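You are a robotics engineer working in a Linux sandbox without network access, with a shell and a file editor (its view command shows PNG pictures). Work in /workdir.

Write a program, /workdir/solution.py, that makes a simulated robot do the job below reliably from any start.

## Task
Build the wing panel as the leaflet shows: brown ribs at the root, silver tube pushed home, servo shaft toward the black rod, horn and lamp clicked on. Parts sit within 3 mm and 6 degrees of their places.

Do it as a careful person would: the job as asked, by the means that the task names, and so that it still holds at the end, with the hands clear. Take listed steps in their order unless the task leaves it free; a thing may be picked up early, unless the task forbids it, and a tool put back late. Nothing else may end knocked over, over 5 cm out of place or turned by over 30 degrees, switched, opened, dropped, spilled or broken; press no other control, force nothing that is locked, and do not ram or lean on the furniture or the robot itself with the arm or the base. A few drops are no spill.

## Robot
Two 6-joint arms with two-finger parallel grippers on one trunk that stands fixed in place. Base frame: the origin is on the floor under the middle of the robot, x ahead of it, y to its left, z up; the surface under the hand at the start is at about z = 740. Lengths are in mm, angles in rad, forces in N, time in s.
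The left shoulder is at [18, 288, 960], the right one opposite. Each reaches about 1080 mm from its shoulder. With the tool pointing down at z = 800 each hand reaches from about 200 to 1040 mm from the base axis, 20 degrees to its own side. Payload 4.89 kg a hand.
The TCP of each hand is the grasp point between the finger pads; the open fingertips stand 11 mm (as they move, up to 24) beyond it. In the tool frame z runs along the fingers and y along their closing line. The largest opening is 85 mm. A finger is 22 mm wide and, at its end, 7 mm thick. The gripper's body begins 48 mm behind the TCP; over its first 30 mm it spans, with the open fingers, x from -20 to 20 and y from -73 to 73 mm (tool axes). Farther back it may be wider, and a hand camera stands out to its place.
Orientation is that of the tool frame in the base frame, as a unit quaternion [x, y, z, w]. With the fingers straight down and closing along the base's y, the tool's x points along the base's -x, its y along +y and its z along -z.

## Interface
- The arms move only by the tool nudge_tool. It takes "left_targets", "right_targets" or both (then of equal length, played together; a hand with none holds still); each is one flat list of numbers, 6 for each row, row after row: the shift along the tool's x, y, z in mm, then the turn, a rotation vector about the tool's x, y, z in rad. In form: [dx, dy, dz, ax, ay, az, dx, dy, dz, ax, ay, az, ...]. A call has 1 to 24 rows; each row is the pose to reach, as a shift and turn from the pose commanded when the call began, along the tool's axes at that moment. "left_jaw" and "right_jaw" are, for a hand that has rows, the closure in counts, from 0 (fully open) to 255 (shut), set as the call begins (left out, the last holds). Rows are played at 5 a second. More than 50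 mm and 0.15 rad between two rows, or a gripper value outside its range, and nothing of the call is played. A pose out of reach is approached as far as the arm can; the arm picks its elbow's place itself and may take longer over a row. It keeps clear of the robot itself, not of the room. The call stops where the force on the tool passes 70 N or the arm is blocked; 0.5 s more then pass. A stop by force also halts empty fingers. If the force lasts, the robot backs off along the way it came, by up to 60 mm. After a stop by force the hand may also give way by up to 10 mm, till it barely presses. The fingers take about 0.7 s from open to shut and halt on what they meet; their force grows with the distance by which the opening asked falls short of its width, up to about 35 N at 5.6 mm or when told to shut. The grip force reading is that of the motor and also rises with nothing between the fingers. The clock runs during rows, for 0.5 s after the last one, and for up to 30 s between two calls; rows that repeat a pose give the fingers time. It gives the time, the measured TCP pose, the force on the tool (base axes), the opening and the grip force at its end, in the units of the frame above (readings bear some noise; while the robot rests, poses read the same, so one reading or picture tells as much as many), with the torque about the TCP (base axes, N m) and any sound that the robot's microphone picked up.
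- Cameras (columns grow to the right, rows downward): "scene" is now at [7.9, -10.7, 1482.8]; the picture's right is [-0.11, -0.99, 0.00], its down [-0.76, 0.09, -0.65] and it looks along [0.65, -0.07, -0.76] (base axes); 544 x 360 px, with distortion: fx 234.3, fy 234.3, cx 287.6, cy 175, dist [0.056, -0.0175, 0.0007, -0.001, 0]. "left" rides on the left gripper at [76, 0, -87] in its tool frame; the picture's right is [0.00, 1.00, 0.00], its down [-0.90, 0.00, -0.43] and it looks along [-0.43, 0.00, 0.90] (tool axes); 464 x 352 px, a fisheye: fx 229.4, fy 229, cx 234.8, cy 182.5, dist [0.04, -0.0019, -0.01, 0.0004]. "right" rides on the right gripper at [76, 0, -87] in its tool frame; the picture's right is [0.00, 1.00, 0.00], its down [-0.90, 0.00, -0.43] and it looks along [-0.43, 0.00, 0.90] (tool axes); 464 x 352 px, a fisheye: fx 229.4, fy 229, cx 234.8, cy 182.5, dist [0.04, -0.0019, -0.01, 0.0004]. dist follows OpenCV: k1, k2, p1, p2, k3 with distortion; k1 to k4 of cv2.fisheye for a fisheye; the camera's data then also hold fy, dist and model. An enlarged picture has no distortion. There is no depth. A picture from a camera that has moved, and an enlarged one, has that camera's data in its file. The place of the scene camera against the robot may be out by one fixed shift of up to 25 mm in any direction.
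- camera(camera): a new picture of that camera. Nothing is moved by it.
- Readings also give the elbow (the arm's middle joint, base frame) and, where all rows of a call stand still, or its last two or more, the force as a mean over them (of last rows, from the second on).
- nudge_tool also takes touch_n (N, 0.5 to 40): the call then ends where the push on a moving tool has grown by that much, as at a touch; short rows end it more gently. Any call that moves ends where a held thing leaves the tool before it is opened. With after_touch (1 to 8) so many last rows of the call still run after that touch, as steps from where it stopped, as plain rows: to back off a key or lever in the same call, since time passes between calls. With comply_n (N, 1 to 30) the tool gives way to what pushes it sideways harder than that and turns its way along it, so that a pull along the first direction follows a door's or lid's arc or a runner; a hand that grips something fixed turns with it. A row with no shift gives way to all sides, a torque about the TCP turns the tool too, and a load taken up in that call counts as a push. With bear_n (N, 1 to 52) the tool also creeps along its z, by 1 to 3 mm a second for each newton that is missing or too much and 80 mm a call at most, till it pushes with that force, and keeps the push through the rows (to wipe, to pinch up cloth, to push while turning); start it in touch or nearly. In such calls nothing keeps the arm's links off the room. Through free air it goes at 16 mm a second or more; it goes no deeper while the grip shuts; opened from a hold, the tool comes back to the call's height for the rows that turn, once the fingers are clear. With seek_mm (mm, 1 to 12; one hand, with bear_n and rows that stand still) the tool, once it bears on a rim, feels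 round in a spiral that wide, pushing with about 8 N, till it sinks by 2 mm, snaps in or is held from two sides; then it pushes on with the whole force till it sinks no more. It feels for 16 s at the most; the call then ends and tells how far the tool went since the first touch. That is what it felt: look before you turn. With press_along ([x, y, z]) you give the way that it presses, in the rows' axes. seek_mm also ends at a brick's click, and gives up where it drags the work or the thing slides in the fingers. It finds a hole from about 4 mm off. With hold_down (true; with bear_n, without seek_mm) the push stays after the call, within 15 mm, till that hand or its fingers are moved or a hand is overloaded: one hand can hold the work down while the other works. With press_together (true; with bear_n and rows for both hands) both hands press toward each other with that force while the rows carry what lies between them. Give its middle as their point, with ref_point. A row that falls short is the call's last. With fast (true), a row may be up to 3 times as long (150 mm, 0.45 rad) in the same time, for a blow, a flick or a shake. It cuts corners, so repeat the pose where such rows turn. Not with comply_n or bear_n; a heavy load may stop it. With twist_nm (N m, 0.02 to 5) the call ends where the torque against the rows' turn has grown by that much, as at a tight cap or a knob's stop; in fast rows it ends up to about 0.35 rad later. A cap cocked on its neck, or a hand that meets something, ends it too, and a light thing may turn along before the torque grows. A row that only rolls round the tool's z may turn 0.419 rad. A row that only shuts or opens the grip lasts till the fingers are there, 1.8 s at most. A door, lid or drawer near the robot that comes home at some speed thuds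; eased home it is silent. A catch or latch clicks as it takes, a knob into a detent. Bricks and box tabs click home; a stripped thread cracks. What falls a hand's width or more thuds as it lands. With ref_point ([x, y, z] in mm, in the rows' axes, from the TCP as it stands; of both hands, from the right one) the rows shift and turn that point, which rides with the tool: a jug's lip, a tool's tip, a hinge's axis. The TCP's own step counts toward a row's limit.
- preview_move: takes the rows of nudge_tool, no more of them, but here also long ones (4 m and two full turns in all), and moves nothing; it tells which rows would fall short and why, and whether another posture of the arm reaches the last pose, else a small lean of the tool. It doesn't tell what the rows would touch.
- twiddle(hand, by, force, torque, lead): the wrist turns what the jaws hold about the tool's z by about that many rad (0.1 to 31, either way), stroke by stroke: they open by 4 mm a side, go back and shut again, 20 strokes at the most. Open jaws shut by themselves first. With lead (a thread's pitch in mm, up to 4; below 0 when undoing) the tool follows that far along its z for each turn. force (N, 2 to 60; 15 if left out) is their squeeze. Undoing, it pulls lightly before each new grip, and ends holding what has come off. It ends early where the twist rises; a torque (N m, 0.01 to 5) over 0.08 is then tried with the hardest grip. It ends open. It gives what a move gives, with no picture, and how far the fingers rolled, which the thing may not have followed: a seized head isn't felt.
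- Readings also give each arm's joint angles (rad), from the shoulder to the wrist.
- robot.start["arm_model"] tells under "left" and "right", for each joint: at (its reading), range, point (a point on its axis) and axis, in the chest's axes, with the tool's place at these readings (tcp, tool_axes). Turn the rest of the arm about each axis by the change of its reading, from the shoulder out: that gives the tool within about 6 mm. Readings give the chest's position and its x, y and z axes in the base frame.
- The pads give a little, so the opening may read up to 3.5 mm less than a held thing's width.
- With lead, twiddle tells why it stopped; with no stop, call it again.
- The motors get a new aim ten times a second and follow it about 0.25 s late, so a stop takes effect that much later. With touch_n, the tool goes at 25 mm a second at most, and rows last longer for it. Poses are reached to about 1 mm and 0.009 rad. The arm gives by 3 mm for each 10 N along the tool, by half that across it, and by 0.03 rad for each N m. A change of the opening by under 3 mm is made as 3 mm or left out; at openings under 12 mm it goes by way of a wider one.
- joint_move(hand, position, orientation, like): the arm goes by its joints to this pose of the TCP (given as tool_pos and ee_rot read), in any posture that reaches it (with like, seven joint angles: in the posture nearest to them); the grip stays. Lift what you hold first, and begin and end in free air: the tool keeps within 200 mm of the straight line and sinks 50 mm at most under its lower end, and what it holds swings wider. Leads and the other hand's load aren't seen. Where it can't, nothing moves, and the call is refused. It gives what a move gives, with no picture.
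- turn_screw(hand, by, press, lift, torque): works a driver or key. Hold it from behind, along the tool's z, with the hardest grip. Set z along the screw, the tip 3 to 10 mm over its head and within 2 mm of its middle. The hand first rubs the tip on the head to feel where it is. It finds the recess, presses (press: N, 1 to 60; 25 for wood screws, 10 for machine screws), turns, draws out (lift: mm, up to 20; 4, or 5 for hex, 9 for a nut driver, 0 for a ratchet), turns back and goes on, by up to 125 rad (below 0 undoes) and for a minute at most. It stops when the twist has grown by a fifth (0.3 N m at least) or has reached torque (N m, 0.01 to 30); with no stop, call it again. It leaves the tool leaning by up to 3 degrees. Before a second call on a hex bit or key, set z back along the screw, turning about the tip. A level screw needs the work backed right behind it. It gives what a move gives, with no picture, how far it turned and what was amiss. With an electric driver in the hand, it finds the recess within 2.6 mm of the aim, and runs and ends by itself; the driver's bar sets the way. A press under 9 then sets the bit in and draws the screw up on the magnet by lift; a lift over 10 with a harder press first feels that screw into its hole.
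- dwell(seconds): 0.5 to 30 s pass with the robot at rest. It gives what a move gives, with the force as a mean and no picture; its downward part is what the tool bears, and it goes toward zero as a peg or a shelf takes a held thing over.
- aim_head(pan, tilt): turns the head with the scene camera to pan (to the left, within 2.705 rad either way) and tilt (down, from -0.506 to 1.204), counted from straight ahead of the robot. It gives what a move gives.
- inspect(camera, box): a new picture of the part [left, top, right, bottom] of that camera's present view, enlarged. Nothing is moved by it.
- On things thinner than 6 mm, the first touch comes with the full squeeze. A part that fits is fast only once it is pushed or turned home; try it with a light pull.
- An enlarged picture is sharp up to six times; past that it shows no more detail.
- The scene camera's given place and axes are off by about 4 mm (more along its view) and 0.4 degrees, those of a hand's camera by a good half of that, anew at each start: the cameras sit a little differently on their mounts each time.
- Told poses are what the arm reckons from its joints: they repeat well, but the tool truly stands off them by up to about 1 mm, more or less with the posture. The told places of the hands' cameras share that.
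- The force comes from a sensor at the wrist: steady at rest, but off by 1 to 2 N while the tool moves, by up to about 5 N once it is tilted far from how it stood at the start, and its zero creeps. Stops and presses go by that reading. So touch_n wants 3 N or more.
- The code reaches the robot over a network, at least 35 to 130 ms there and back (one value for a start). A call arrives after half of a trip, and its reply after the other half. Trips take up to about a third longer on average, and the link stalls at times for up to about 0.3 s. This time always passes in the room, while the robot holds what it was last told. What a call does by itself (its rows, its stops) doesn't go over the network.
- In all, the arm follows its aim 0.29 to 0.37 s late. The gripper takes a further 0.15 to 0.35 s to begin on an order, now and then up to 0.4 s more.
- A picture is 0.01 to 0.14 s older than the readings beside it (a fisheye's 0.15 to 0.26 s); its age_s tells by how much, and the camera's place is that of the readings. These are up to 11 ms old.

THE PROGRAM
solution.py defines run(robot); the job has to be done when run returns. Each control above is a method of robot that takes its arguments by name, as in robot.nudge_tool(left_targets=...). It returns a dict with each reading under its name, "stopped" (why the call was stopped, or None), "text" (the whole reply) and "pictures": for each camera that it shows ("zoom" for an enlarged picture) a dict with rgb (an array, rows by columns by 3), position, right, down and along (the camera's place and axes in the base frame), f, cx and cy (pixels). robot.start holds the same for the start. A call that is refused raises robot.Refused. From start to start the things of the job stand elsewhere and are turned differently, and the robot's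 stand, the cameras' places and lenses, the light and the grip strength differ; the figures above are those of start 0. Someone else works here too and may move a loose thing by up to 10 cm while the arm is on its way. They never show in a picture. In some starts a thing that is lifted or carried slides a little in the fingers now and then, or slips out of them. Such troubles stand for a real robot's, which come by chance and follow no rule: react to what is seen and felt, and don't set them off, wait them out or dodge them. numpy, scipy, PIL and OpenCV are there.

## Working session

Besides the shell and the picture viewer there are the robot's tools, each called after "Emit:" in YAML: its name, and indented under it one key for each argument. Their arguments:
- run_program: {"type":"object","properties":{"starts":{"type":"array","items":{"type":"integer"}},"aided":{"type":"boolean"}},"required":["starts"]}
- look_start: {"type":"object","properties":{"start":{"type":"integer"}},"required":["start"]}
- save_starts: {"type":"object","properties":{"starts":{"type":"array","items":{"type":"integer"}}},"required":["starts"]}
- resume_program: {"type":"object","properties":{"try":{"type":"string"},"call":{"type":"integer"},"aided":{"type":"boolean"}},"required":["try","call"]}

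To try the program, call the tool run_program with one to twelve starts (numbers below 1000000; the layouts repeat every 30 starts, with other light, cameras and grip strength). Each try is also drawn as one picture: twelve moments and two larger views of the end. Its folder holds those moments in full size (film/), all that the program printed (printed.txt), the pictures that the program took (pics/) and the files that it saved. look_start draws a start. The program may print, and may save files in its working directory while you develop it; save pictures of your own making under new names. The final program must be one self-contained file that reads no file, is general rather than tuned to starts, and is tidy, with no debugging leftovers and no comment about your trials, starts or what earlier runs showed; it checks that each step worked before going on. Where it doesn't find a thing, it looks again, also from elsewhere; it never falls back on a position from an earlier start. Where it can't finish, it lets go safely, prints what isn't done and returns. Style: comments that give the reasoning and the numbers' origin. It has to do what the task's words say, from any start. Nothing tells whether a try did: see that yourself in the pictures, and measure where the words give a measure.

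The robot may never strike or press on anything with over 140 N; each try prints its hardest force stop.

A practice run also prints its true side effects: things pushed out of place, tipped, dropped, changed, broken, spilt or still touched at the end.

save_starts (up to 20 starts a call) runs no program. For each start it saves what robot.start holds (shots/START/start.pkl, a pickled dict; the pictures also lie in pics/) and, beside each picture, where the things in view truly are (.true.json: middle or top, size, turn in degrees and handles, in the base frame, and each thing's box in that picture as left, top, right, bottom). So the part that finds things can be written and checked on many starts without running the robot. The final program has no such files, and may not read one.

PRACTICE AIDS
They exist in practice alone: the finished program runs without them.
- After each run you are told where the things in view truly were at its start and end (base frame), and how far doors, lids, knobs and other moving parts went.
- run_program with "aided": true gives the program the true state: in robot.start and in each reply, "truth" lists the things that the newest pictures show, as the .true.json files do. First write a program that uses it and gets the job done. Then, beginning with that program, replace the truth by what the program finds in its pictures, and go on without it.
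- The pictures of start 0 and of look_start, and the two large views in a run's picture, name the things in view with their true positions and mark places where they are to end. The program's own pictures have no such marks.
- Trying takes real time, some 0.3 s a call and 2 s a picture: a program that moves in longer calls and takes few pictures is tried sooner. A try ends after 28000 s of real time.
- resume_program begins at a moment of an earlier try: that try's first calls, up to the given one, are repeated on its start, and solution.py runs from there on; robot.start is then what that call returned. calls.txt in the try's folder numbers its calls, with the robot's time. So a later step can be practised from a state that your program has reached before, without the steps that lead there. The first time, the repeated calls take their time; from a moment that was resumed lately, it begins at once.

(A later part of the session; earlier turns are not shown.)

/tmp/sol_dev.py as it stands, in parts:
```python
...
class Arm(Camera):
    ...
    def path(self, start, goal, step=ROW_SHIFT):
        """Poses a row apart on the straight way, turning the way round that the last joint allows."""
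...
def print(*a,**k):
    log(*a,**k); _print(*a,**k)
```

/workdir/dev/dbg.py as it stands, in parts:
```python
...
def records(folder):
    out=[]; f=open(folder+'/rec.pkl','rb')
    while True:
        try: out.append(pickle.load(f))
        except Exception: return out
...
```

```bash
cd /workdir; cat dev/dbg.py dev/rp.py dev/ed.py dev/mont.py
```

```text
import json,sys,glob,cv2,numpy as np
np.set_printoptions(precision=2,suppress=True,linewidth=170)
def lib(upto=99):
    src=''.join(open(f).read() for f in sorted(glob.glob('/workdir/dev/src/[0-9]*.py')) if int(f.split('/')[-1][:2])<=upto)
    open('/tmp/sol_lib.py','w').write(src); sys.path.insert(0,'/tmp')
    import sol_lib; return sol_lib
def loadpic(path):
    c=json.load(open(path+'.json')); c['rgb']=cv2.imread(path+'.png')[:,:,::-1].copy(); return c
def tile(ims,cols,out='/tmp/m.png'):
    h=max(i.shape[0] for i in ims); w=max(i.shape[1] for i in ims); rows=(len(ims)+cols-1)//cols
    M=np.zeros((rows*h,cols*w,3),np.uint8)
    for k,i in enumerate(ims): M[k//cols*h:k//cols*h+i.shape[0],k%cols*w:k%cols*w+i.shape[1]]=i
    cv2.imwrite(out,M)
def truth(s):
    out={}
    for cam in('scene','left','right'):
        t=json.load(open(f'/workdir/shots/{s}/pics/000_{cam}.true.json')); t=t if isinstance(t,list) else t['things']
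        for x in t: out[(x['name'],tuple(x['centre']))]=x
    return list(out.values())
def told(S,d):
    T=np.eye(4); T[:3,:3]=S.Rotation.from_matrix(np.c_[d['right'],d['down'],d['along']]).as_matrix(); T[:3,3]=d['position']; return T
def pic(S,path):
    d=loadpic(path); m=S.mat_colour(d['rgb']); return S.Picture(d['rgb'],d['f'],(d['cx'],d['cy']),S.frame(z=-740)@told(S,d),S.MAT if m is None else m)
def draw(S,p,shape,T,im=None,col=(255,0,255),sc=1,blockers=()):
    if im is None: im=cv2.resize(p.rgb[:,:,::-1].copy(),None,fx=sc,fy=sc,interpolation=cv2.INTER_CUBIC)
    e=S.Edges(p,shape,T,blockers,5000)
    if len(e):
        for u,v in p.pixels(e.points,T): cv2.circle(im,(int(((u+.5)*sc-.5)*8),int(((v+.5)*sc-.5)*8)),5,col,-1,cv2.LINE_AA,3)
    return im
import pickle
def records(folder):
    out=[]; f=open(folder+'/rec.pkl','rb')
    while True:
        try: out.append(pickle.load(f))
        except Exception: return out
_files={}
def picfiles(folder):
    if folder not in _files:
        R=records(folder); files=sorted((f for f in glob.glob(folder+'/pics/*.png') if f.split('/')[-1][0].isdigit() and not f.split('/')[-1].startswith('000_')),key=lambda f:int(f.split('/')[-1].split('_')[0]))
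        ns=[n for n,(name,k,r) in enumerate(R) if n and r['pictures']]
        _files[folder]=dict(zip(ns[::-1],files[::-1])) if len(files)!=len(ns) else dict(zip(ns,files))
    return _files[folder]
def unpack(r,folder,n):
    def rgb(k):
        im=cv2.imread(picfiles(folder)[n] if n else f'{folder}/pics/000_{k}.png'); return None if im is None else im[:,:,::-1].copy()
    r=dict(r); r['pictures']={k:{**v,'rgb':rgb(k)} for k,v in r['pictures'].items()}; return r
class End(BaseException): pass
class Replay:
    replay=True
    class Refused(Exception): pass
    def __init__(s,folder,upto=None):
        s.recs=records(folder); s.folder=folder; s.start=unpack(s.recs[0][2],folder,0); s.n=0; s.upto=upto
    def __getattr__(s,name):
        def f(**k):
            s.n+=1
            if s.n>=len(s.recs) or (s.upto and s.n>s.upto): raise End('end of record')
            if s.recs[s.n][0]!=name: raise End(f'diverged at {s.n}: {name} vs {s.recs[s.n][0]}')
            return unpack(s.recs[s.n][2],s.folder,s.n)
        return f
NAMES={'spruce spar':('SPAR',0),'plywood rib':('RIB',90),'balsa rib':('RIB',90),'white wing tip':('TIP',90),'carbon rod':('ROD',0),'aluminium joiner tube':('TUBE',0),'trailing edge strip':('STRIP',0),'servo mount':('MOUNT',90),'aileron servo':('SERVO',0)}
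def truepose(S,t):
    "pose of the part's model in the base frame (upright parts only)"
    sh,off=NAMES[t['name']]; sh=getattr(S,sh)
    return sh,S.frame(*t['centre'],np.radians(t['yaw']+off))@S.frame(*-sh.middle)
def silhouette(S,p,sh,T):
    m=np.zeros(p.rgb.shape[:2],np.uint8)
    for so in sh.solids: cv2.fillConvexPoly(m,cv2.convexHull((p.pixels(so,T).clip(-3000,3000)*16).astype(np.int32)),1,cv2.LINE_8,4)
    return m
def pano(S,folder,name='pano'):
    d=pickle.load(open(f'{folder}/{name}.pkl','rb')); rgb=cv2.imdecode(d['png'],1); return S.Picture(rgb,d['focal'],d['centre'],d['pose'],S.mat_colour(rgb))
def ortho(S,p,T,xr,yr,z,k=2):
    X,Y=np.meshgrid(np.arange(*xr,1/k),np.arange(*yr,1/k)); im=S.sample(p.rgb,p.pixels(np.dstack([X,Y,X*0+z]),T))[:,:,::-1].copy()
    for x in range(int(np.ceil(xr[0]/10))*10,xr[1],10):
        for y in range(int(np.ceil(yr[0]/10))*10,yr[1],10): cv2.circle(im,(int((x-xr[0])*k),int((y-yr[0])*k)),2 if x%50==0 and y%50==0 else 0,(0,255,255) if x or y else (255,0,255),-1)
    return im

class Still:
    class Refused(Exception): pass
    def __init__(s,n): s.start=pickle.load(open(f'/workdir/shots/{n}/start.pkl','rb'))
"""rp.py folder state_call upto [cols] [scale] [tags]: replays a part of a run with the present code, drawing the fits"""
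import sys,os,glob,importlib.util; sys.path.insert(0,'/workdir/dev')
from dbg import *
def devlib():
    src=''.join(open(f).read() for f in sorted(glob.glob('/workdir/dev/src/[0-9]*.py')))+open('/workdir/dev/hooks.py').read()
    open('/tmp/sol_dev.py','w').write(src); sys.path.insert(0,'/tmp')
    import sol_dev; sol_dev.log=sol_dev.print=print; return sol_dev
def load(S,folder,call,upto=None,base=0):
    r=Replay(folder,upto); r.n=call-base
    b=S.restore(open(f'{folder}/state_{call}.pkl','rb').read(),r); return b
if __name__=='__main__':
    S=devlib(); folder=sys.argv[1]; call=int(sys.argv[2]); upto=int(sys.argv[3]); cols=int(sys.argv[4]) if len(sys.argv)>4 else 4
    sc=float(sys.argv[5]) if len(sys.argv)>5 else 1; tags=sys.argv[6].split(',') if len(sys.argv)>6 else None
    base=min(int(f.split('_')[-1][:-4]) for f in glob.glob(folder+'/state_*.pkl')); base=base if records(folder)[0][2].get('clock',0)>1 else 0
    b=load(S,folder,call,upto-base,base); ims=[]
    def show(n,tag,pictures,items):
        if tags and tag not in tags: return
        for p in pictures:
            im=None
            for (sh,T,bl),c in zip(items,((255,0,255),(0,255,255))): im=draw(S,p,sh,T,im,c,sc,bl)
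            cv2.putText(im,f'{b.link.robot.n+base} {tag}',(3,14),0,.5,(0,0,255),1); ims.append(im)
    S.SHOW[0]=show
    try: b.build()
    except (End,S.Trouble) as e: print(e)
    if ims: tile(ims,cols)
def sub(f,*pairs):
    p='/workdir/dev/src/'+f; s=open(p).read()
    for a,b in zip(pairs[::2],pairs[1::2]):
        if isinstance(a,tuple):
            i=s.index(a[0]); j=s.index(a[1],i) if a[1] else len(s); s=s[:i]+b+s[j:]
        else:
            assert a in s,(f,a); s=s.replace(a,b)
    open(p,'w').write(s)
import sys,cv2,numpy as np
# usage: mont.py out cols [rot] files...
out=sys.argv[1]; cols=int(sys.argv[2]); fs=sys.argv[3:]
rot=False; sc=1.0
while fs[0] in('rot',) or fs[0].startswith('s='):
    if fs[0]=='rot': rot=True
    else: sc=float(fs[0][2:])
    fs=fs[1:]
ims=[cv2.imread(f) for f in fs]
if rot: ims=[i[::-1,::-1].copy() for i in ims]
if sc!=1: ims=[cv2.resize(i,None,fx=sc,fy=sc,interpolation=cv2.INTER_CUBIC if sc>1 else cv2.INTER_AREA) for i in ims]
h=max(i.shape[0] for i in ims); w=max(i.shape[1] for i in ims)
rows=(len(ims)+cols-1)//cols
M=np.zeros((rows*h,cols*w,3),np.uint8)
for k,i in enumerate(ims):
    i=i.copy(); cv2.putText(i,fs[k].split('/')[-1][:-4],(3,12),0,0.4,(0,255,255),1)
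    M[k//cols*h:k//cols*h+i.shape[0],k%cols*w:k%cols*w+i.shape[1]]=i
cv2.imwrite(out,M)
```

```bash
cd /workdir; cat runs/020_start1/log.txt | cut -c1-220 | sed -n '/== silver tube/,$p' | head -60; python dev/cases.py runs/020_start1 405 451 4 1.2
```

```text
== silver tube call 405 t 528.9
     ways [0.73, 0.69]
   sight [-0.54  0.98 -0.14 -0.   -0.22 -0.14] 0.61
   plan left [90.  0.  1.] lean 0.0 roll -0.15 -1.54
   closed 7.6 miss [-0.25  0.42  0.22  0.11 -0.27 -0.13] force [-1.0, 0.1, 1.0]
     near 0.36 [ 0.88 -0.65  0.19  0.02  0.31  0.15] far 0.43 [ 2.   -0.16  1.46  0.01  0.31 -0.23]
   held [ 2.   -0.16  1.46  0.01  0.31 -0.23] 0.43 jig [669.21 214.58 739.15]
     near 0.4 [-0.03 -0.03  0.04  0.   -0.08 -0.04] far 0.41 [ 0.21 -0.05  0.1   0.   -0.29  0.01]
   held [-0.03 -0.03  0.04  0.   -0.08 -0.04] 0.4 jig [669.21 214.58 739.15]
   at entry [138.14  -0.59   0.33  -0.02   0.12   0.21] [-0.1, 1.1, 0.4]
   feel (0, 0) [134.51  -0.45   0.28  -0.02  -0.04   0.05] [-0.6, 2.1, 0.8]
   feel (1, 0) [133.41  -1.26   0.68  -0.02  -0.04   0.05] [-0.6, 2.3, 0.4]
   feel (-1, 0) [123.54   0.81   0.33  -0.02   0.12   0.04] [-0.6, -0.5, 0.9]
   feel (0, 1) [87.38 -0.27 -0.6  -0.1   0.04  0.21] [-0.5, 2.2, 0.3]
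   feel (0, -1) [84.28 -0.18  1.7  -0.1   0.04  0.21] [-0.6, 1.8, 0.9]
   feel (2, 0) [40.55 -2.12  0.42 -0.02  0.12  0.04] [-0.7, 2.6, 1.1]
   feel (-2, 0) [-3.56  1.66  0.62 -0.02  0.12  0.04] [-0.9, 0.9, 0.5]
     near 0.41 [ 0.53 -0.49  0.06  0.   -0.13 -0.18] far 0.53 [-0.83 -0.46  1.91  0.    0.07  0.82]
   placed [-0.83 -0.46  1.91  0.    0.07  0.82] 0.53
== servo mount call 451 t 593.1
     ways [0.67, 0.51]
   sight [-0.54  0.17  0.1   0.02 -0.07  0.05] 0.63
   plan left [0. 0. 3.] lean 0.0 roll -0.74 0.41
   closed 23.7 miss [-0.26  0.21  0.18  0.04  0.14  0.01] force [-0.5, 0.2, 0.6]
     near 0.37 [ 0.17 -0.2   0.03  0.03  0.03  0.04] far 0.37 [ 0.07 -0.2   0.17  0.03  0.18  0.04]
   held [ 0.17 -0.2   0.03  0.03  0.03  0.04] 0.37 jig [669.2  215.09 738.91]
   spars [ 0.12  0.    0.   -0.   -0.    0.  ]
   at entry [ 0.34  0.13 15.61  0.15  0.21 -0.3 ] [-1.2, 0.2, 1.0]
   feel (0, 0) [ 0.55 -0.37  0.21  0.15  0.21 -0.3 ] [-0.5, -0.2, 2.2]
     near 0.52 [ 0.04 -0.25  0.05 -0.03 -0.12 -0.23] far 0.52 [-0.06 -0.28  0.29 -0.2  -0.2  -0.22]
   placed [ 0.04 -0.25  0.05 -0.03 -0.12 -0.23] 0.52
== servo call 475 t 623.0
     ways [0.39, 0.36, 0.17, 0.36, 0.37, 0.37, 0.17, 0.19]
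   sight [-1.07  0.61 -0.01 -0.01  0.01  1.97] 0.35
   plan left [-3.   0.  21.5] lean 0.0 roll 0.88 0.4
   closed 13.6 miss [-0.31  0.05  0.2   0.05  0.13  0.05] force [-1.2, -0.2, 1.3]
     near 0.3 [ 0.55 -0.17  0.09  0.02  0.03  0.  ] far 0.4 [ 3.27 -0.4   4.01  0.11  8.46 -0.03]
   held [ 3.27 -0.4   4.01  0.11  8.46 -0.03] 0.4 jig [669.28 214.78 739.15]
   base [-0.01 -0.01  0.01 -0.02  0.11 -0.05]
     near 0.29 [ 0.19 -0.1   0.02  0.03 -0.01  0.04] far 0.39 [-2.54 -0.1  -3.33  0.02 14.97  0.03]
   held [-2.54 -0.1  -3.33  0.02 14.97  0.03] 0.39 jig [669.58 214.61 739.11]
   base [ 0.15  0.01  0.03  0.01 -0.13 -0.04]
     near 0.33 [-0.46  0.09 -0.06 -0.01 -0.04 -0.01] far 0.37 [-7.65  0.03  2.84 -0.01 11.05  0.01]
   held [-0.46  0.09 -0.06 -0.01 -0.04 -0.01] 0.33 jig [669.57 214.77 738.65]
   base [ 0.36  0.01  0.05 -0.07  0.16  0.08]
   at entry [ 0.32  0.26 22.21  0.1  -0.21 -0.07] [0.2, -0.6, 1.8]
   feel (0, 0) [ 0.73  0.06 13.31  0.13 -0.21 -0.19] [-0.3, -0.4, 2.4]
   feel (1, 0) [ 1.13 -0.01 13.61  0.1  -0.21 -0.07] [-0.4, -0.5, 2.6]
   feel (-1, 0) [-0.47  0.15 13.21  0.13 -0.21 -0.19] [0.0, -0.9, 2.5]
   feel (0, 1) [ 0.12  0.77 13.42  0.02 -0.21 -0.21] [-0.2, -0.8, 2.0]
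   feel (0, -1) [-0.17 -1.04 13.31  0.13 -0.21 -0.19] [-0.4, -0.2, 2.4]
   feel (2, 0) [ 1.43 -0.02 13.52  0.02 -0.21 -0.21] [-0.5, -1.0, 1.6]
   feel (-2, 0) [-0.92 -0.34 13.64  0.02 -0.57 -0.21] [1.0, -0.2, 2.7]
     near 0.33 [ 0.12 -0.19  0.09  0.09 -0.    0.07] far 0.3 [-2.79 -0.18  2.09  0.05  5.99  0.08]
   held [ 0.12 -0.19  0.09  0.09 -0.    0.07] 0.33 jig [669.59 214.6  739.09]
   base [-1.67 -0.4  -0.04 -0.   -0.14  0.22]
   at entry [-0.35 -0.08 21.51  0.19  0.18 -0.22] [0.1, -0.9, 1.0]
   feel (0, 0) [ 0.88 -0.24 12.94  0.08 -0.18 -0.24] [-0.1, -0.8, 2.2]
   feel (1, 0) [ 0.88 -0.24 12.94  0.08 -0.18 -0.24] [0.6, -0.8, 2.5]
   feel (-1, 0) [ 0.45 -0.32 13.63  0.06 -0.43 -0.13] [2.9, -0.5, 2.9]
```

View /tmp/m.png

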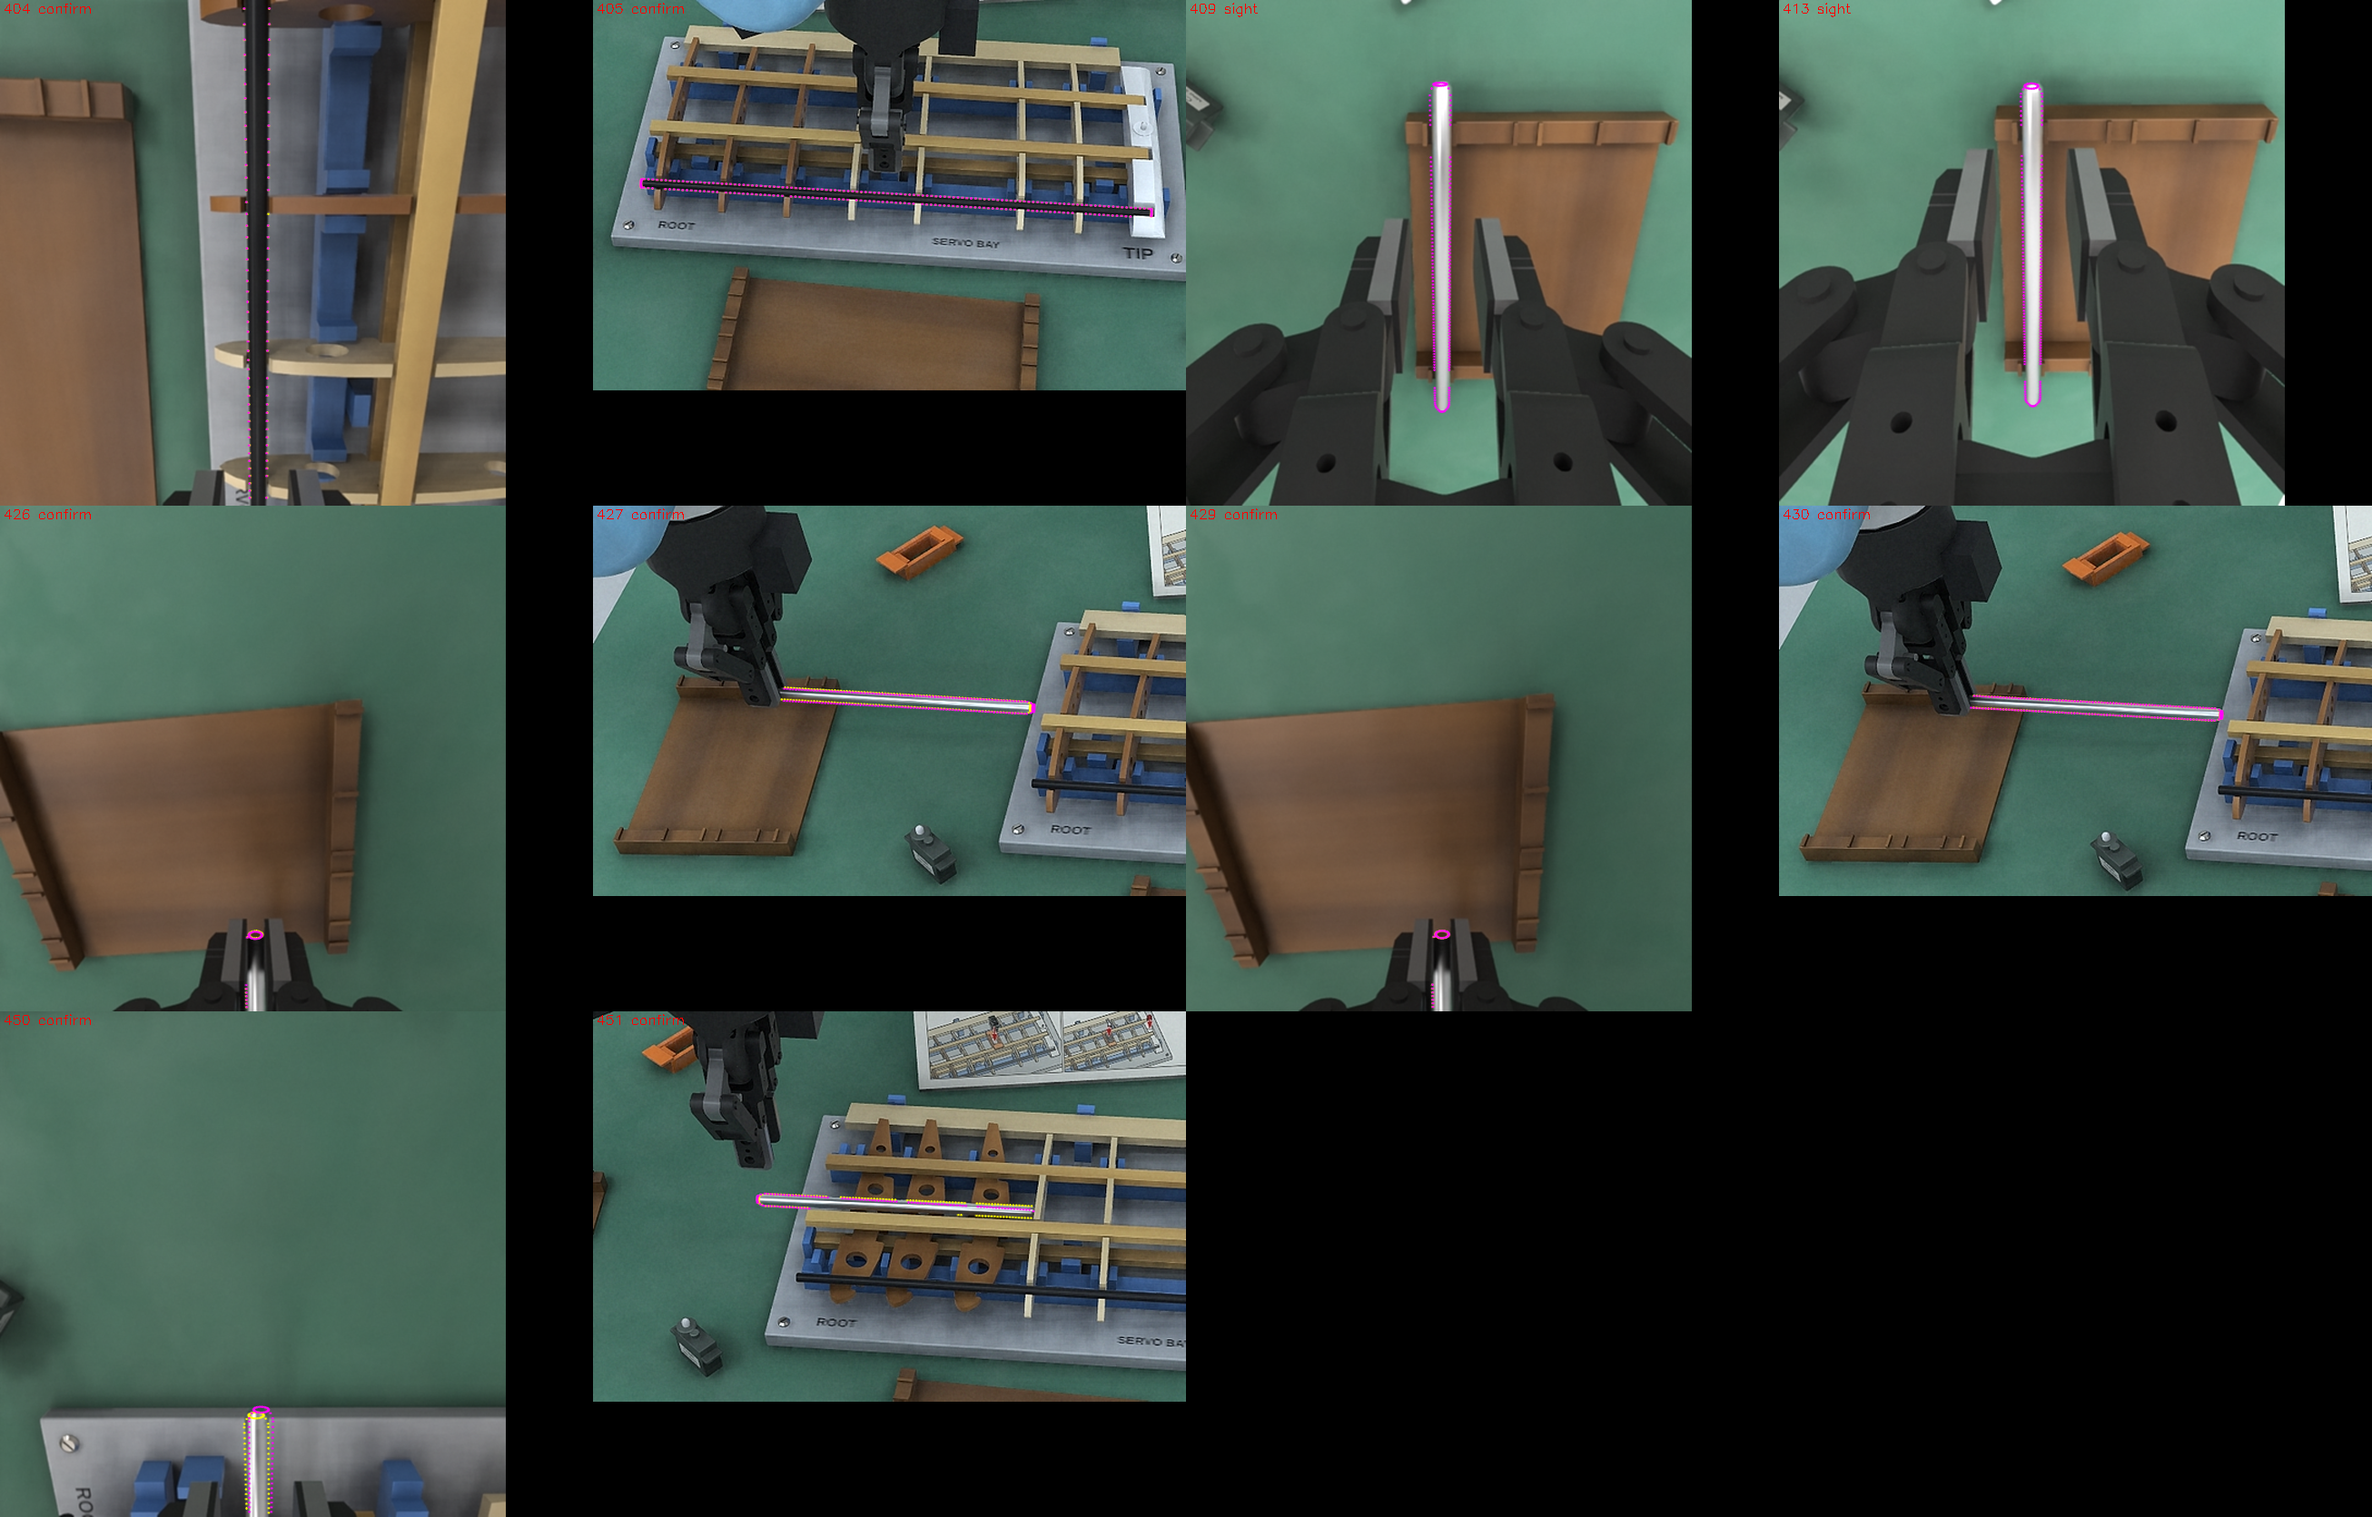

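```bash
cd /workdir; python dev/cases.py runs/020_start1 475 505 4 1.0 sight,confirm; python -c "
import cv2; im=cv2.imread('/tmp/m.png'); print(im.shape)"
```

```text
(928, 1856, 3)
```

View /tmp/m.png

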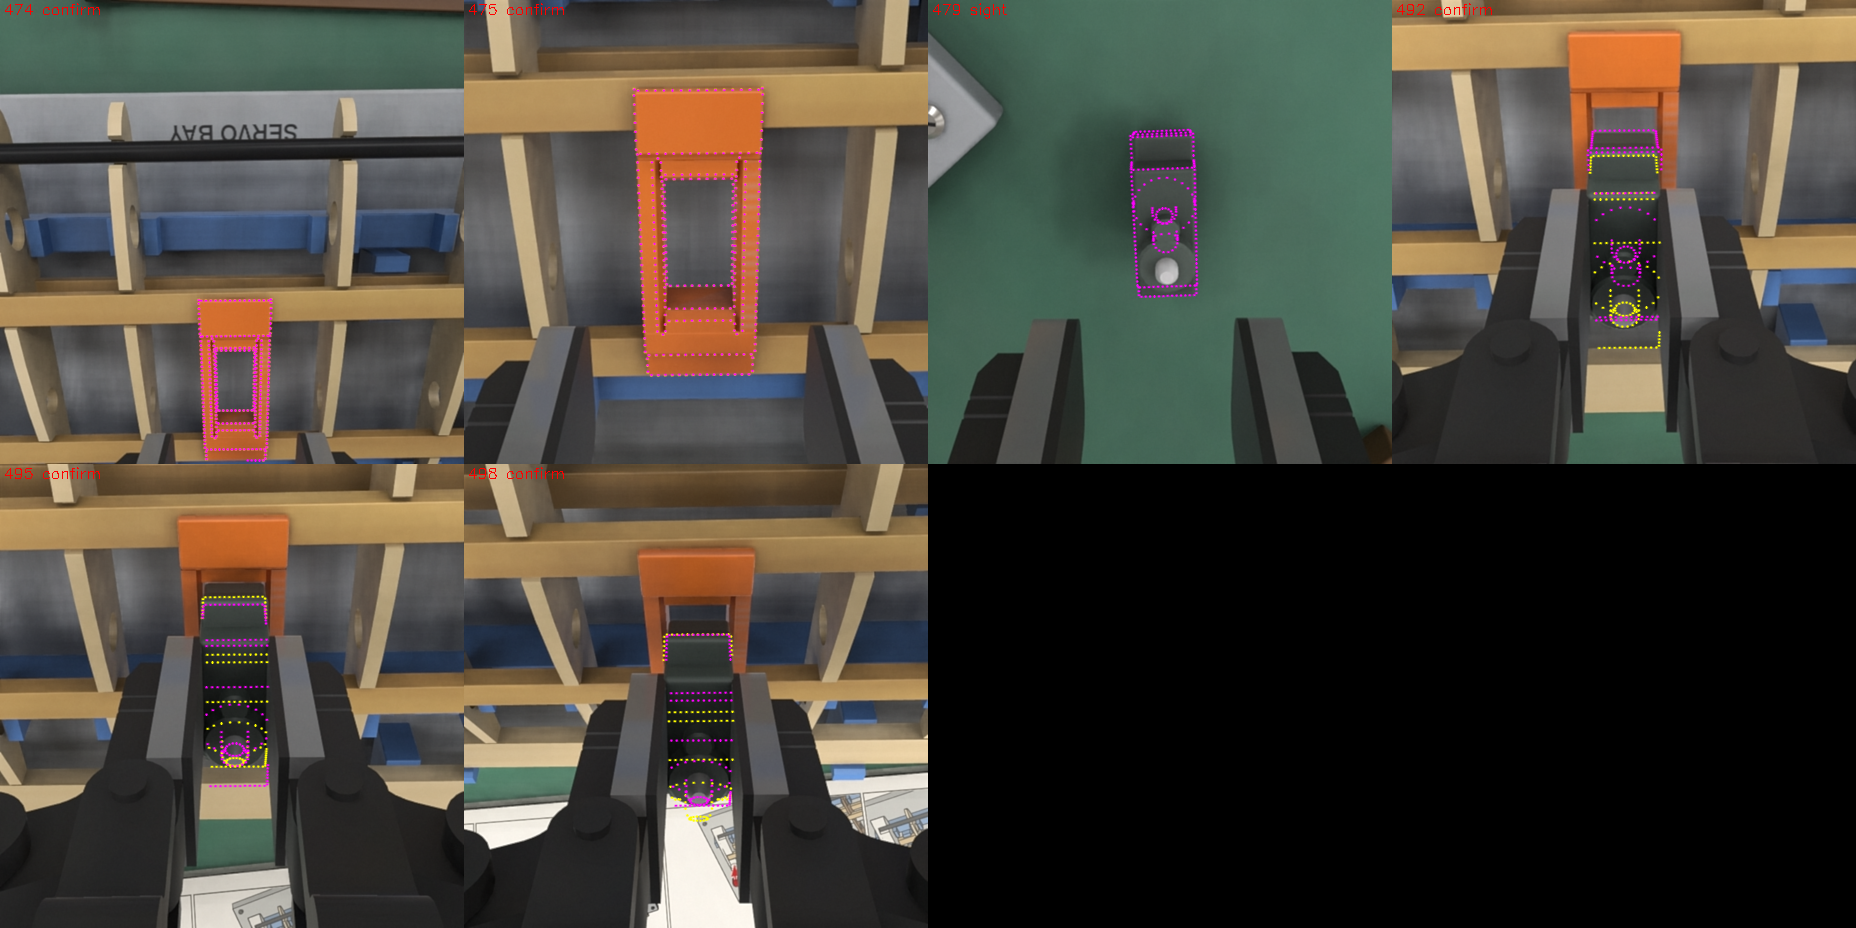

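```bash
cd /workdir; cat runs/020_start2/log.txt | cut -c1-200 | grep -v "^     ways\|at entry\|plan\|closed" | sed -n '1,130p'
```

```text
- [0. 0. 0.]; - [ 228. -207.   -7.]; - [  73. -534.    6.]; balsa rib [  62. -445.    6.]; brown rib [  66. -475.    6.]; balsa rib [  69. -504.    6.]; balsa rib [  73. -534.    6.]; brown rib [  76.
   sight [-0.91  0.07  0.03 -0.   -0.05 -0.29] 0.55
     near 0.63 [-0.21  0.2   0.41  0.01  0.04  0.46] far 0.63 [-0.27  0.08  0.74  0.01  0.02  0.43]
   held [-0.21  0.2   0.41  0.01  0.04  0.46] 0.63 jig [666.62 115.97 739.63]
   feel (0, 0) [-0.08  0.1  -0.18  0.02 -0.08 -0.05] [0.1, -0.4, 1.0]
     near 0.66 [ 0.08  0.36  0.09 -0.01  0.04 -0.03] far 0.65 [ 0.12  0.46  0.25  0.38  0.05 -0.03]
   placed [ 0.08  0.36  0.09 -0.01  0.04 -0.03] 0.66
== rib 1 call 69 t 101.5
   sight [-0.37  0.7   0.08  0.01 -0.02  0.01] 0.61
     near 0.55 [ 0.36 -0.05  0.16  0.05  0.12 -0.12] far 0.56 [ 0.37 -0.08  0.62  0.03 -0.07 -0.13]
   held [ 0.36 -0.05  0.16  0.05  0.12 -0.12] 0.55 jig [669.45 114.46 739.15]
   feel (0, 0) [ 0.58  0.4  -0.2  -0.11 -0.05 -0.1 ] [0.4, 0.2, 0.6]
     near 0.5 [ 0.69  0.33  0.08  0.02  0.06 -0.02] far 0.5 [ 0.79  0.32  0.84  0.04 -0.37 -0.03]
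   placed [ 0.69  0.33  0.08  0.02  0.06 -0.02] 0.5
== rib 2 call 95 t 135.6
   sight [ 0.62  0.55  0.1   0.02 -0.01 -0.01] 0.61
     near 0.5 [ 0.22  0.01  0.21  0.03  0.16 -0.07] far 0.51 [ 0.14  0.01  0.87  0.03  0.08 -0.06]
   held [ 0.22  0.01  0.21  0.03  0.16 -0.07] 0.5 jig [669.58 114.79 739.25]
   feel (0, 0) [ 0.37 -0.11 -0.18 -0.    0.02 -0.07] [-0.1, 0.0, 1.9]
     near 0.56 [ 0.14  0.16  0.05  0.1   0.   -0.06] far 0.55 [ 0.17  0.34  0.54  0.55 -0.31 -0.04]
   placed [ 0.14  0.16  0.05  0.1   0.   -0.06] 0.56
== rib 3 call 119 t 164.9
   sight [ 0.53  0.29  0.02  0.02  0.03 -0.04] 0.59
     near 0.52 [ 0.18  0.08 -0.15  0.11 -0.09 -0.08] far 0.52 [ 0.47  0.08 -0.7   0.11 -0.37 -0.08]
   held [ 0.18  0.08 -0.15  0.11 -0.09 -0.08] 0.52 jig [669.54 114.66 739.21]
   feel (0, 0) [ 0.08  0.33  1.02 -0.04 -0.09  0.04] [0.3, 0.4, 0.9]
     near 0.57 [0.43 0.27 0.03 0.13 0.   0.02] far 0.57 [ 0.43  0.33  0.25  0.31 -0.07  0.02]
   placed [0.43 0.27 0.03 0.13 0.   0.02] 0.57
== rib 4 call 143 t 194.5
   sight [-0.16  0.34  0.11  0.01 -0.02 -0.02] 0.72
     near 0.62 [-0.22 -0.17  0.14  0.02  0.1  -0.12] far 0.62 [-0.37 -0.17  0.67  0.02  0.12 -0.13]
   held [-0.22 -0.17  0.14  0.02  0.1  -0.12] 0.62 jig [669.53 114.68 739.5 ]
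   feel (0, 0) [ 0.11  0.3  -0.32  0.09 -0.06 -0.1 ] [0.2, -0.2, 1.2]
     near 0.67 [ 0.11  0.36  0.03  0.07  0.   -0.06] far 0.67 [ 0.1   0.4   0.33  0.18 -0.07 -0.06]
   placed [ 0.11  0.36  0.03  0.07  0.   -0.06] 0.67
== rib 5 call 167 t 221.8
   sight [-0.21  0.45  0.1   0.02 -0.01 -0.03] 0.72
     near 0.62 [ 0.11  0.06  0.03 -0.08  0.02 -0.11] far 0.62 [ 0.03  0.05 -0.02 -0.08  0.23 -0.12]
   held [ 0.11  0.06  0.03 -0.08  0.02 -0.11] 0.62 jig [669.63 114.66 739.31]
   feel (0, 0) [ 0.02  0.2   0.25 -0.23 -0.13 -0.23] [1.3, 0.5, 1.0]
     near 0.68 [ 0.03  0.2   0.04 -0.04  0.03 -0.17] far 0.7 [ 0.01 -0.29  0.33 -1.13 -0.03 -0.25]
   placed [ 0.03  0.2   0.04 -0.04  0.03 -0.17] 0.68
== rib 6 call 191 t 249.8
   sight [ 0.06  0.33  0.11  0.   -0.03 -0.08] 0.71
     near 0.62 [-0.04  0.12  0.17 -0.05  0.13 -0.18] far 0.63 [-0.15  0.14  0.55 -0.02  0.2  -0.19]
   held [-0.04  0.12  0.17 -0.05  0.13 -0.18] 0.62 jig [669.75 114.69 739.49]
   feel (0, 0) [ 0.24  0.07 -0.17  0.03 -0.04 -0.18] [1.1, 0.3, 1.0]
     near 0.68 [ 0.08 -0.04  0.05  0.01  0.08 -0.18] far 0.69 [-0.02 -0.37  0.01 -0.69  0.37 -0.24]
   placed [ 0.08 -0.04  0.05  0.01  0.08 -0.18] 0.68
== rib 7 call 215 t 277.4
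   sight [-0.43  0.46  0.06  0.01  0.02 -0.07] 0.68
     near 0.65 [ 0.09  0.01  0.11 -0.    0.08 -0.1 ] far 0.66 [ 0.01  0.03  0.21  0.02  0.21 -0.11]
   held [ 0.09  0.01  0.11 -0.    0.08 -0.1 ] 0.65 jig [669.79 114.53 739.4 ]
   feel (0, 0) [-0.1  -0.31  0.31  0.19  0.09  0.03] [0.6, 0.3, 1.6]
     near 0.7 [-0.26 -0.42  0.08 -0.02  0.1  -0.09] far 0.61 [-0.3  -0.6   0.16 -0.42  0.24 -0.14]
   placed [-0.26 -0.42  0.08 -0.02  0.1  -0.09] 0.7
== wing tip call 239 t 304.8
   sight [-0.38 -0.12  0.06 -0.02 -0.08 -0.05] 0.64
     near 0.47 [ 0.17  0.03  0.13 -0.07  0.16 -0.07] far 0.47 [ 0.13  0.05  0.05 -0.06  0.34 -0.06]
   held [ 0.17  0.03  0.13 -0.07  0.16 -0.07] 0.47 jig [670.   114.65 739.34]
   feel (0, 0) [ 0.15  0.08  0.16  0.12  0.02 -0.29] [0.7, 0.4, 1.1]
     near 0.49 [-0.09  0.03  0.1  -0.05  0.05 -0.3 ] far 0.49 [-0.04  0.07  0.51 -0.06 -0.2  -0.26]
   placed [-0.09  0.03  0.1  -0.05  0.05 -0.3 ] 0.49
== front top spar call 263 t 334.6
   sight [-0.11 -0.93  0.01  0.   -0.01 -0.27] 0.57
     near 0.72 [ 1.08 -0.25  0.06 -0.    0.07  0.36] far 0.72 [ 1.33 -0.13  0.2  -0.01  0.18  0.27]
   held [ 1.08 -0.25  0.06 -0.    0.07  0.36] 0.72 jig [666.99 115.86 739.31]
   feel (0, 0) [-0.28 -0.04 -0.01 -0.1   0.05 -0.06] [-0.2, -0.1, 1.2]
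     near 0.74 [-0.22  0.12  0.06 -0.01  0.01  0.06] far 0.74 [-0.31  0.17  0.2  -0.26  0.06  0.01]
   placed [-0.22  0.12  0.06 -0.01  0.01  0.06] 0.74
== rear top spar call 294 t 371.0
   sight [-0.4  -0.6   0.01  0.   -0.   -0.14] 0.58
     near 0.58 [-0.43  0.01 -0.12 -0.02  0.1   0.22] far 0.66 [ 1.79 -0.15 -0.36 -0.02  0.01  0.33]
   held [ 1.79 -0.15 -0.36 -0.02  0.01  0.33] 0.66 jig [667.03 115.7  739.4 ]
     near 0.67 [ 0.07 -0.16 -0.12 -0.01  0.13 -0.05] far 0.67 [ 0.09 -0.19 -0.21 -0.01  0.14 -0.05]
   held [ 0.07 -0.16 -0.12 -0.01  0.13 -0.05] 0.67 jig [667.1  115.84 739.32]
   feel (0, 0) [-0.43 -0.38  0.1  -0.04  0.13 -0.1 ] [-0.7, -0.3, 1.8]
     near 0.66 [ 0.65 -0.42  0.16 -0.01 -0.03  0.16] far 0.7 [-0.99 -0.23  0.47  0.22  0.05  0.07]
   placed [ 0.65 -0.42  0.16 -0.01 -0.03  0.16] 0.66
== trailing edge call 326 t 403.1
   sight [ 3.35  1.21  0.03  0.01 -0.01 -0.12] 0.66
     near 0.34 [-0.8   0.04  0.02 -0.    0.16 -0.12] far 0.59 [-1.22  0.32 -2.13  0.05  3.13  0.25]
   held [-1.22  0.32 -2.13  0.05  3.13  0.25] 0.59 jig [667.18 115.04 739.21]
     near 0.59 [ 0.3   0.45  0.24  0.06 -0.03  0.14] far 0.57 [ 0.34  0.05 -2.51  0.02 -0.03  0.05]
   held [ 0.3   0.45  0.24  0.06 -0.03  0.14] 0.59 jig [667.36 114.98 739.49]
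   feel (0, 0) [ 0.12  0.32  3.78 -0.05 -0.05 -0.12] [-0.3, -0.2, 1.6]
   feel (1, 0) [ 0.02  0.48  3.78 -0.05 -0.06 -0.04] [-0.1, 0.0, 1.4]
   feel (-1, 0) [-0.09 -0.42  3.88 -0.05 -0.06 -0.04] [0.3, 0.3, 2.4]
   feel (0, 1) [-1.09 -0.51  3.78 -0.05 -0.06 -0.04] [-0.7, 0.5, 1.6]
   feel (0, -1) [ 1.92  0.    3.88 -0.05 -0.05 -0.12] [-0.9, 0.1, 0.7]
   feel (2, 0) [ 0.93  1.07  3.58 -0.05 -0.06 -0.04] [-0.6, 0.0, 0.7]
   feel (-2, 0) [ 0.35 -0.72  3.56  0.12  0.11 -0.12] [3.1, -0.5, 0.5]
     near 0.6 [ 0.13  0.09  0.05  0.07 -0.04  0.13] far 0.6 [ 0.15  0.06  0.13  0.07 -0.08  0.11]
   held [ 0.13  0.09  0.05  0.07 -0.04  0.13] 0.6 jig [667.45 115.02 739.19]
   feel (0, 0) [0.43 0.23 3.8  0.03 0.06 0.01] [-0.5, -0.2, 0.9]
   feel (1, 0) [0.24 1.03 3.9  0.03 0.06 0.01] [-0.2, -0.1, 0.5]
   feel (-1, 0) [ 1.02 -0.58  3.9   0.03  0.06  0.01] [0.2, 0.1, 0.9]
   feel (0, 1) [-0.48 -0.66  4.    0.03  0.06  0.01] [-0.2, -0.2, 1.0]
   feel (0, -1) [1.83 0.31 4.1  0.03 0.06 0.01] [-0.5, 0.4, 1.2]
   feel (2, 0) [ 1.57  0.99  4.16 -0.05 -0.02  0.01] [-0.4, 0.2, 0.8]
   feel (-2, 0) [ 0.98 -0.62  3.93  0.19 -0.1   0.02] [3.1, -0.9, 0.9]
     near 0.6 [-0.11  0.02 -0.04  0.06 -0.04  0.01] far 0.6 [-0.14  0.03 -0.07  0.06 -0.06  0.01]
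   held [-0.11  0.02 -0.04  0.06 -0.04  0.01] 0.6 jig [667.53 115.02 739.25]
   feel (0, 0) [1.28 0.11 3.7  0.09 0.02 0.04] [-0.5, 0.2, 1.6]
   feel (1, 0) [1.19 1.17 3.9  0.09 0.02 0.12] [-0.2, -0.3, 1.3]
   feel (-1, 0) [ 1.07 -0.69  3.6   0.09  0.02  0.04] [0.8, -0.4, 0.9]
   feel (0, 1) [0.18 0.11 3.7  0.09 0.02 0.04] [-0.3, 0.5, 1.9]
   feel (0, -1) [2.28 0.2  3.89 0.09 0.02 0.04] [-0.4, 0.6, 1.2]
   feel (2, 0) [2.49 1.19 3.69 0.09 0.02 0.04] [-1.0, -0.2, 0.7]
   feel (-2, 0) [ 1.37 -0.83  3.8   0.25  0.02  0.04] [3.3, 0.0, 1.1]
trailing edge: the trailing edge does not go home
   sight [-0.82  1.23 -0.02 -0.   -0.04 -0.01] 0.7
trailing edge: the fingers did not close on the trailing edge
   sight [-0.2   8.6   0.03  0.02 -0.04 -3.06] 0.5
trailing edge: the fingers did not close on the trailing edge
   sight [ 7.48  9.31 -0.    0.01 -0.01 -1.78] 0.4
trailing edge: the fingers did not close on the trailing edge
   sight [ -2.68   8.98  -0.19  -6.96  -0.32 178.58] 0.56
trailing edge: the fingers did not close on the trailing edge
   sight [-0.32 -9.99 -0.01 -0.   -0.03  2.76] 0.69
     near 0.43 [ 0.49 -0.16 -0.07  0.02 -0.08 -0.19] far 0.57 [ 0.35 -0.11 -1.02  0.03 -1.4  -0.15]
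   held [ 0.35 -0.11 -1.02  0.03 -1.4  -0.15] 0.57 jig [667.74 115.12 738.86]
     near 0.59 [ 0.02 -0.13 -0.07  0.03 -0.11  0.12] far 0.59 [-0.16 -0.04 -0.63  0.04 -0.38  0.07]
   held [ 0.02 -0.13 -0.07  0.03 -0.11  0.12] 0.59 jig [667.51 115.14 738.51]
   feel (0, 0) [-0.   -0.15  3.23  0.48  0.34 -0.1 ] [-0.3, -0.2, 0.8]
   feel (1, 0) [-0.2  -0.11  3.43 -0.17  0.34 -0.09] [-3.5, 0.2, 2.6]
   feel (-1, 0) [-0.6  -0.45  3.43  0.15  0.34 -0.26] [-0.2, 0.4, 1.6]
   feel (0, 1) [-1.27 -0.    3.47  0.07  0.26 -0.1 ] [-0.8, 0.2, 1.6]
   feel (0, -1) [ 0.1   0.05  3.23  0.15  0.34 -0.26] [-0.6, 0.2, 0.9]
   feel (2, 0) [ 0.16  0.15  3.1  -0.01  0.18 -0.1 ] [-3.2, -1.6, 1.5]
```

```bash
cd /workdir; cat runs/020_start8/log.txt | cut -c1-600 | sed -n '1,50p'
```

```text
     ways [0.61, 0.38]
     ways [0.14, 0.11]
     ways [0.15, 0.14]
     ways [0.77, 0.58]
     ways [0.34, 0.25]
     ways [0.43, 0.31]
- [0. 0. 0.]; - [ 196. -116.   14.]; - [  84. -507.    4.]; balsa rib [  78. -417.    4.]; brown rib [  80. -447.    4.]; balsa rib [  82. -477.    4.]; balsa rib [  84. -507.    4.]; brown rib [  86. -537.    4.]; balsa rib [  88. -567.    4.]; brown rib [  89. -597.    4.]; spar [-121. -166.   87.]; spar [-189. -162.   87.]; spar [-155. -164.   87.]; - [-155. -164.   87.]; trailing edge [ 17. 272.  11.]; black rod [ 22. 229.  11.]; silver tube [ 35. 196.  12.]; - [ 22. 229.  11.]; wing tip [-129. -494.  164.]; servo mount [-185.   85. -167.]; lamp [-170. -416.  156.]; horn [-110.  113.   77.
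     ways [0.6, 0.54]
   sight [ 1.47 -0.25 -0.   -0.    0.14  0.06] 0.5
   plan left [51.5  0.   2. ] lean 0.0 roll -1.18 -1.21
   closed 10.0 miss [ 0.09 -0.16  0.5   0.05 -0.17  0.09] force [-0.1, -0.3, 0.3]
     near 0.59 [-1.15 -0.05  0.19  0.02  0.01  0.17] far 0.6 [-1.68 -0.16  0.39  0.02 -0.17  0.  ]
   held [-1.15 -0.05  0.19  0.02  0.01  0.17] 0.59 jig [667.84 265.63 738.82]
   at entry [-0.3  -0.1  10.77 -0.03  0.31 -0.06] [-0.3, -0.1, 0.1]
   feel (0, 0) [ 0.28 -0.11  0.22 -0.03  0.15 -0.06] [0.2, 0.2, -0.2]
     near 0.62 [ 0.2   0.02  0.14 -0.    0.01 -0.08] far 0.62 [ 0.2   0.08  0.35 -0.02  0.01 -0.08]
   placed [ 0.2   0.02  0.14 -0.    0.01 -0.08] 0.62
== rib 1 call 69 t 99.2
     ways [0.9, 0.5]
   sight [-1.88  0.29  0.1   0.   -0.02 -0.07] 0.6
   plan right [ 0.    0.   11.79] lean 11.0 roll -0.09 -0.71
   closed 4.1 miss [ 0.39  0.3  -0.19 -0.11 -0.05 -0.12] force [-0.5, -0.7, 0.9]
     near 0.54 [-0.03  0.3   0.22 -0.05  0.12  0.4 ] far 0.54 [-0.04  0.25  0.95 -0.07 -0.2   0.38]
   held [-0.03  0.3   0.22 -0.05  0.12  0.4 ] 0.54 jig [665.41 265.02 739.42]
   at entry [-0.07 -0.04 12.27  0.1   0.07  0.04] [-0.4, -0.9, 0.6]
   feel (0, 0) [-0.38  0.25  0.07  0.1   0.07  0.04] [-0.6, -0.9, 2.1]
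     near 0.42 [0.04 0.08 0.04 0.06 0.03 0.29] far 0.56 [-3.06  0.25  4.78  0.39  4.19  0.24]
   placed [-3.06  0.25  4.78  0.39  4.19  0.24] 0.56
== rib 2 call 96 t 134.1
     ways [0.9, 0.54]
   sight [-1.66  0.28  0.06  0.01  0.01  0.04] 0.6
   plan right [ 0.  0. 10.] lean 0.0 roll 0.05 -0.64
   closed 4.1 miss [-0.26 -0.09 -0.12  0.08 -0.04  0.05] force [-0.5, -0.2, 1.4]
     near 0.51 [ 0.03  0.25  0.14 -0.05  0.1   0.33] far 0.51 [ 0.06  0.24  0.66 -0.06 -0.15  0.32]
   held [ 0.03  0.25  0.14 -0.05  0.1   0.33] 0.51 jig [664.76 265.06 739.47]
   at entry [ 0.2  -0.28 12.49  0.    0.29  0.24] [0.2, -0.3, 1.2]
   feel (0, 0) [ 0.6  -0.19  5.89  0.    0.29  0.24] [-0.3, -0.3, 2.0]
   feel (1, 0) [ 0.76 -0.13  5.69  0.12  0.52  0.24] [-0.9, 0.3, 2.7]
   feel (-1, 0) [-0.8  -0.11  5.89  0.12 -0.05  0.24] [-0.4, -1.3, 2.5]
   feel (0, 1) [-0.26  0.11  5.79  0.    0.06  0.12] [-0.3, -0.7, 2.6]
   feel (0, -1) [-0.27 -0.59  5.79  0.    0.06  0.01] [-0.7, -0.2, 2.1]
   feel (2, 0) [ 1.73 -0.4   5.69  0.    0.06  0.12] [-0.1, -0.6, 2.1]
   feel (-2, 0) [-2.07 -0.07  5.79  0.    0.06  0.12] [0.4, -0.4, 1.7]
     near 0.51 [ 0.15 -0.14  0.2   0.05  0.18  0.08] far 0.5 [ 0.02 -0.16  0.44  0.02  0.4   0.08]
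   held [ 0.15 -0.14  0.2   0.05  0.18  0.08] 0.51 jig [664.62 265.02 739.64]
   at entry [-0.2  -0.   11.92  0.05  0.25  0.16] [0.1, 0.1, 1.3]
   feel (0, 0) [-0.1  -0.01  5.72  0.05  0.25  0.16] [-0.3, -0.8, 2.1]
   feel (1, 0) [ 0.8  -0.22  5.72  0.05  0.25  0.16] [-0.5, -0.3, 2.8]
   feel (-1, 0) [-1.2  -0.3   5.62  0.05  0.25  0.16] [-0.8, -0.9, 3.2]
   feel (0, 1) [-0.26  0.02  5.72 -0.07  0.02  0.05] [-1.0, -0.1, 2.6]
```

```bash
cd /workdir; python dev/cases.py runs/020_start8 60 120 4 1.0 confirm; python - <<'E'
import sys; sys.path.insert(0,'dev')
from dbg import *
R=records('runs/020_start8')
for n in range(86,97):
    name,k,r=R[n]
    print(n,name,{a:(b if not isinstance(b,list) else len(b)//6) for a,b in k.items()},r.get('right_tool_pos'),r.get('right_width'),r.get('right_wrist_force'),r.get('stopped'), [l for l in r['text'].splitlines() if 'heard' in l])
E
```

```text
86 nudge_tool {'right_targets': 2} [686.1, 264.9, 827.4] 4.1 [0.0, -0.1, 0.7] None []
87 nudge_tool {'right_targets': 2} [686.0, 265.0, 820.9] 4.1 [-0.1, -0.5, 1.0] None []
88 inspect {'camera': 'right', 'box': 0} None None None None []
89 inspect {'camera': 'scene', 'box': 0} None None None None []
90 nudge_tool {'right_targets': 2} [685.1, 264.7, 816.9] 4.1 [-0.4, -0.9, 0.6] None []
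91 nudge_tool {'touch_n': 5, 'right_targets': 12} [684.8, 265.0, 804.7] 4.1 [-0.6, -0.9, 2.1] stopped in row 12 (right hand): the force on the tool changed by as much as was asked; the commanded pose now lies on the row's line, as far along as the tool got []
92 nudge_tool {'right_targets': 1, 'right_jaw': 213} [684.8, 265.0, 804.8] 13.9 [-0.6, -1.0, 1.4] None []
93 nudge_tool {'right_targets': 1} [684.8, 265.0, 804.8] 13.9 [-0.5, -0.7, 1.4] None []
94 nudge_tool {'right_targets': 3} [684.8, 265.0, 854.6] 13.9 [-0.2, 0.0, 0.2] None []
95 inspect {'camera': 'right', 'box': 0} None None None None []
96 inspect {'camera': 'scene', 'box': 0} None None None None []
```

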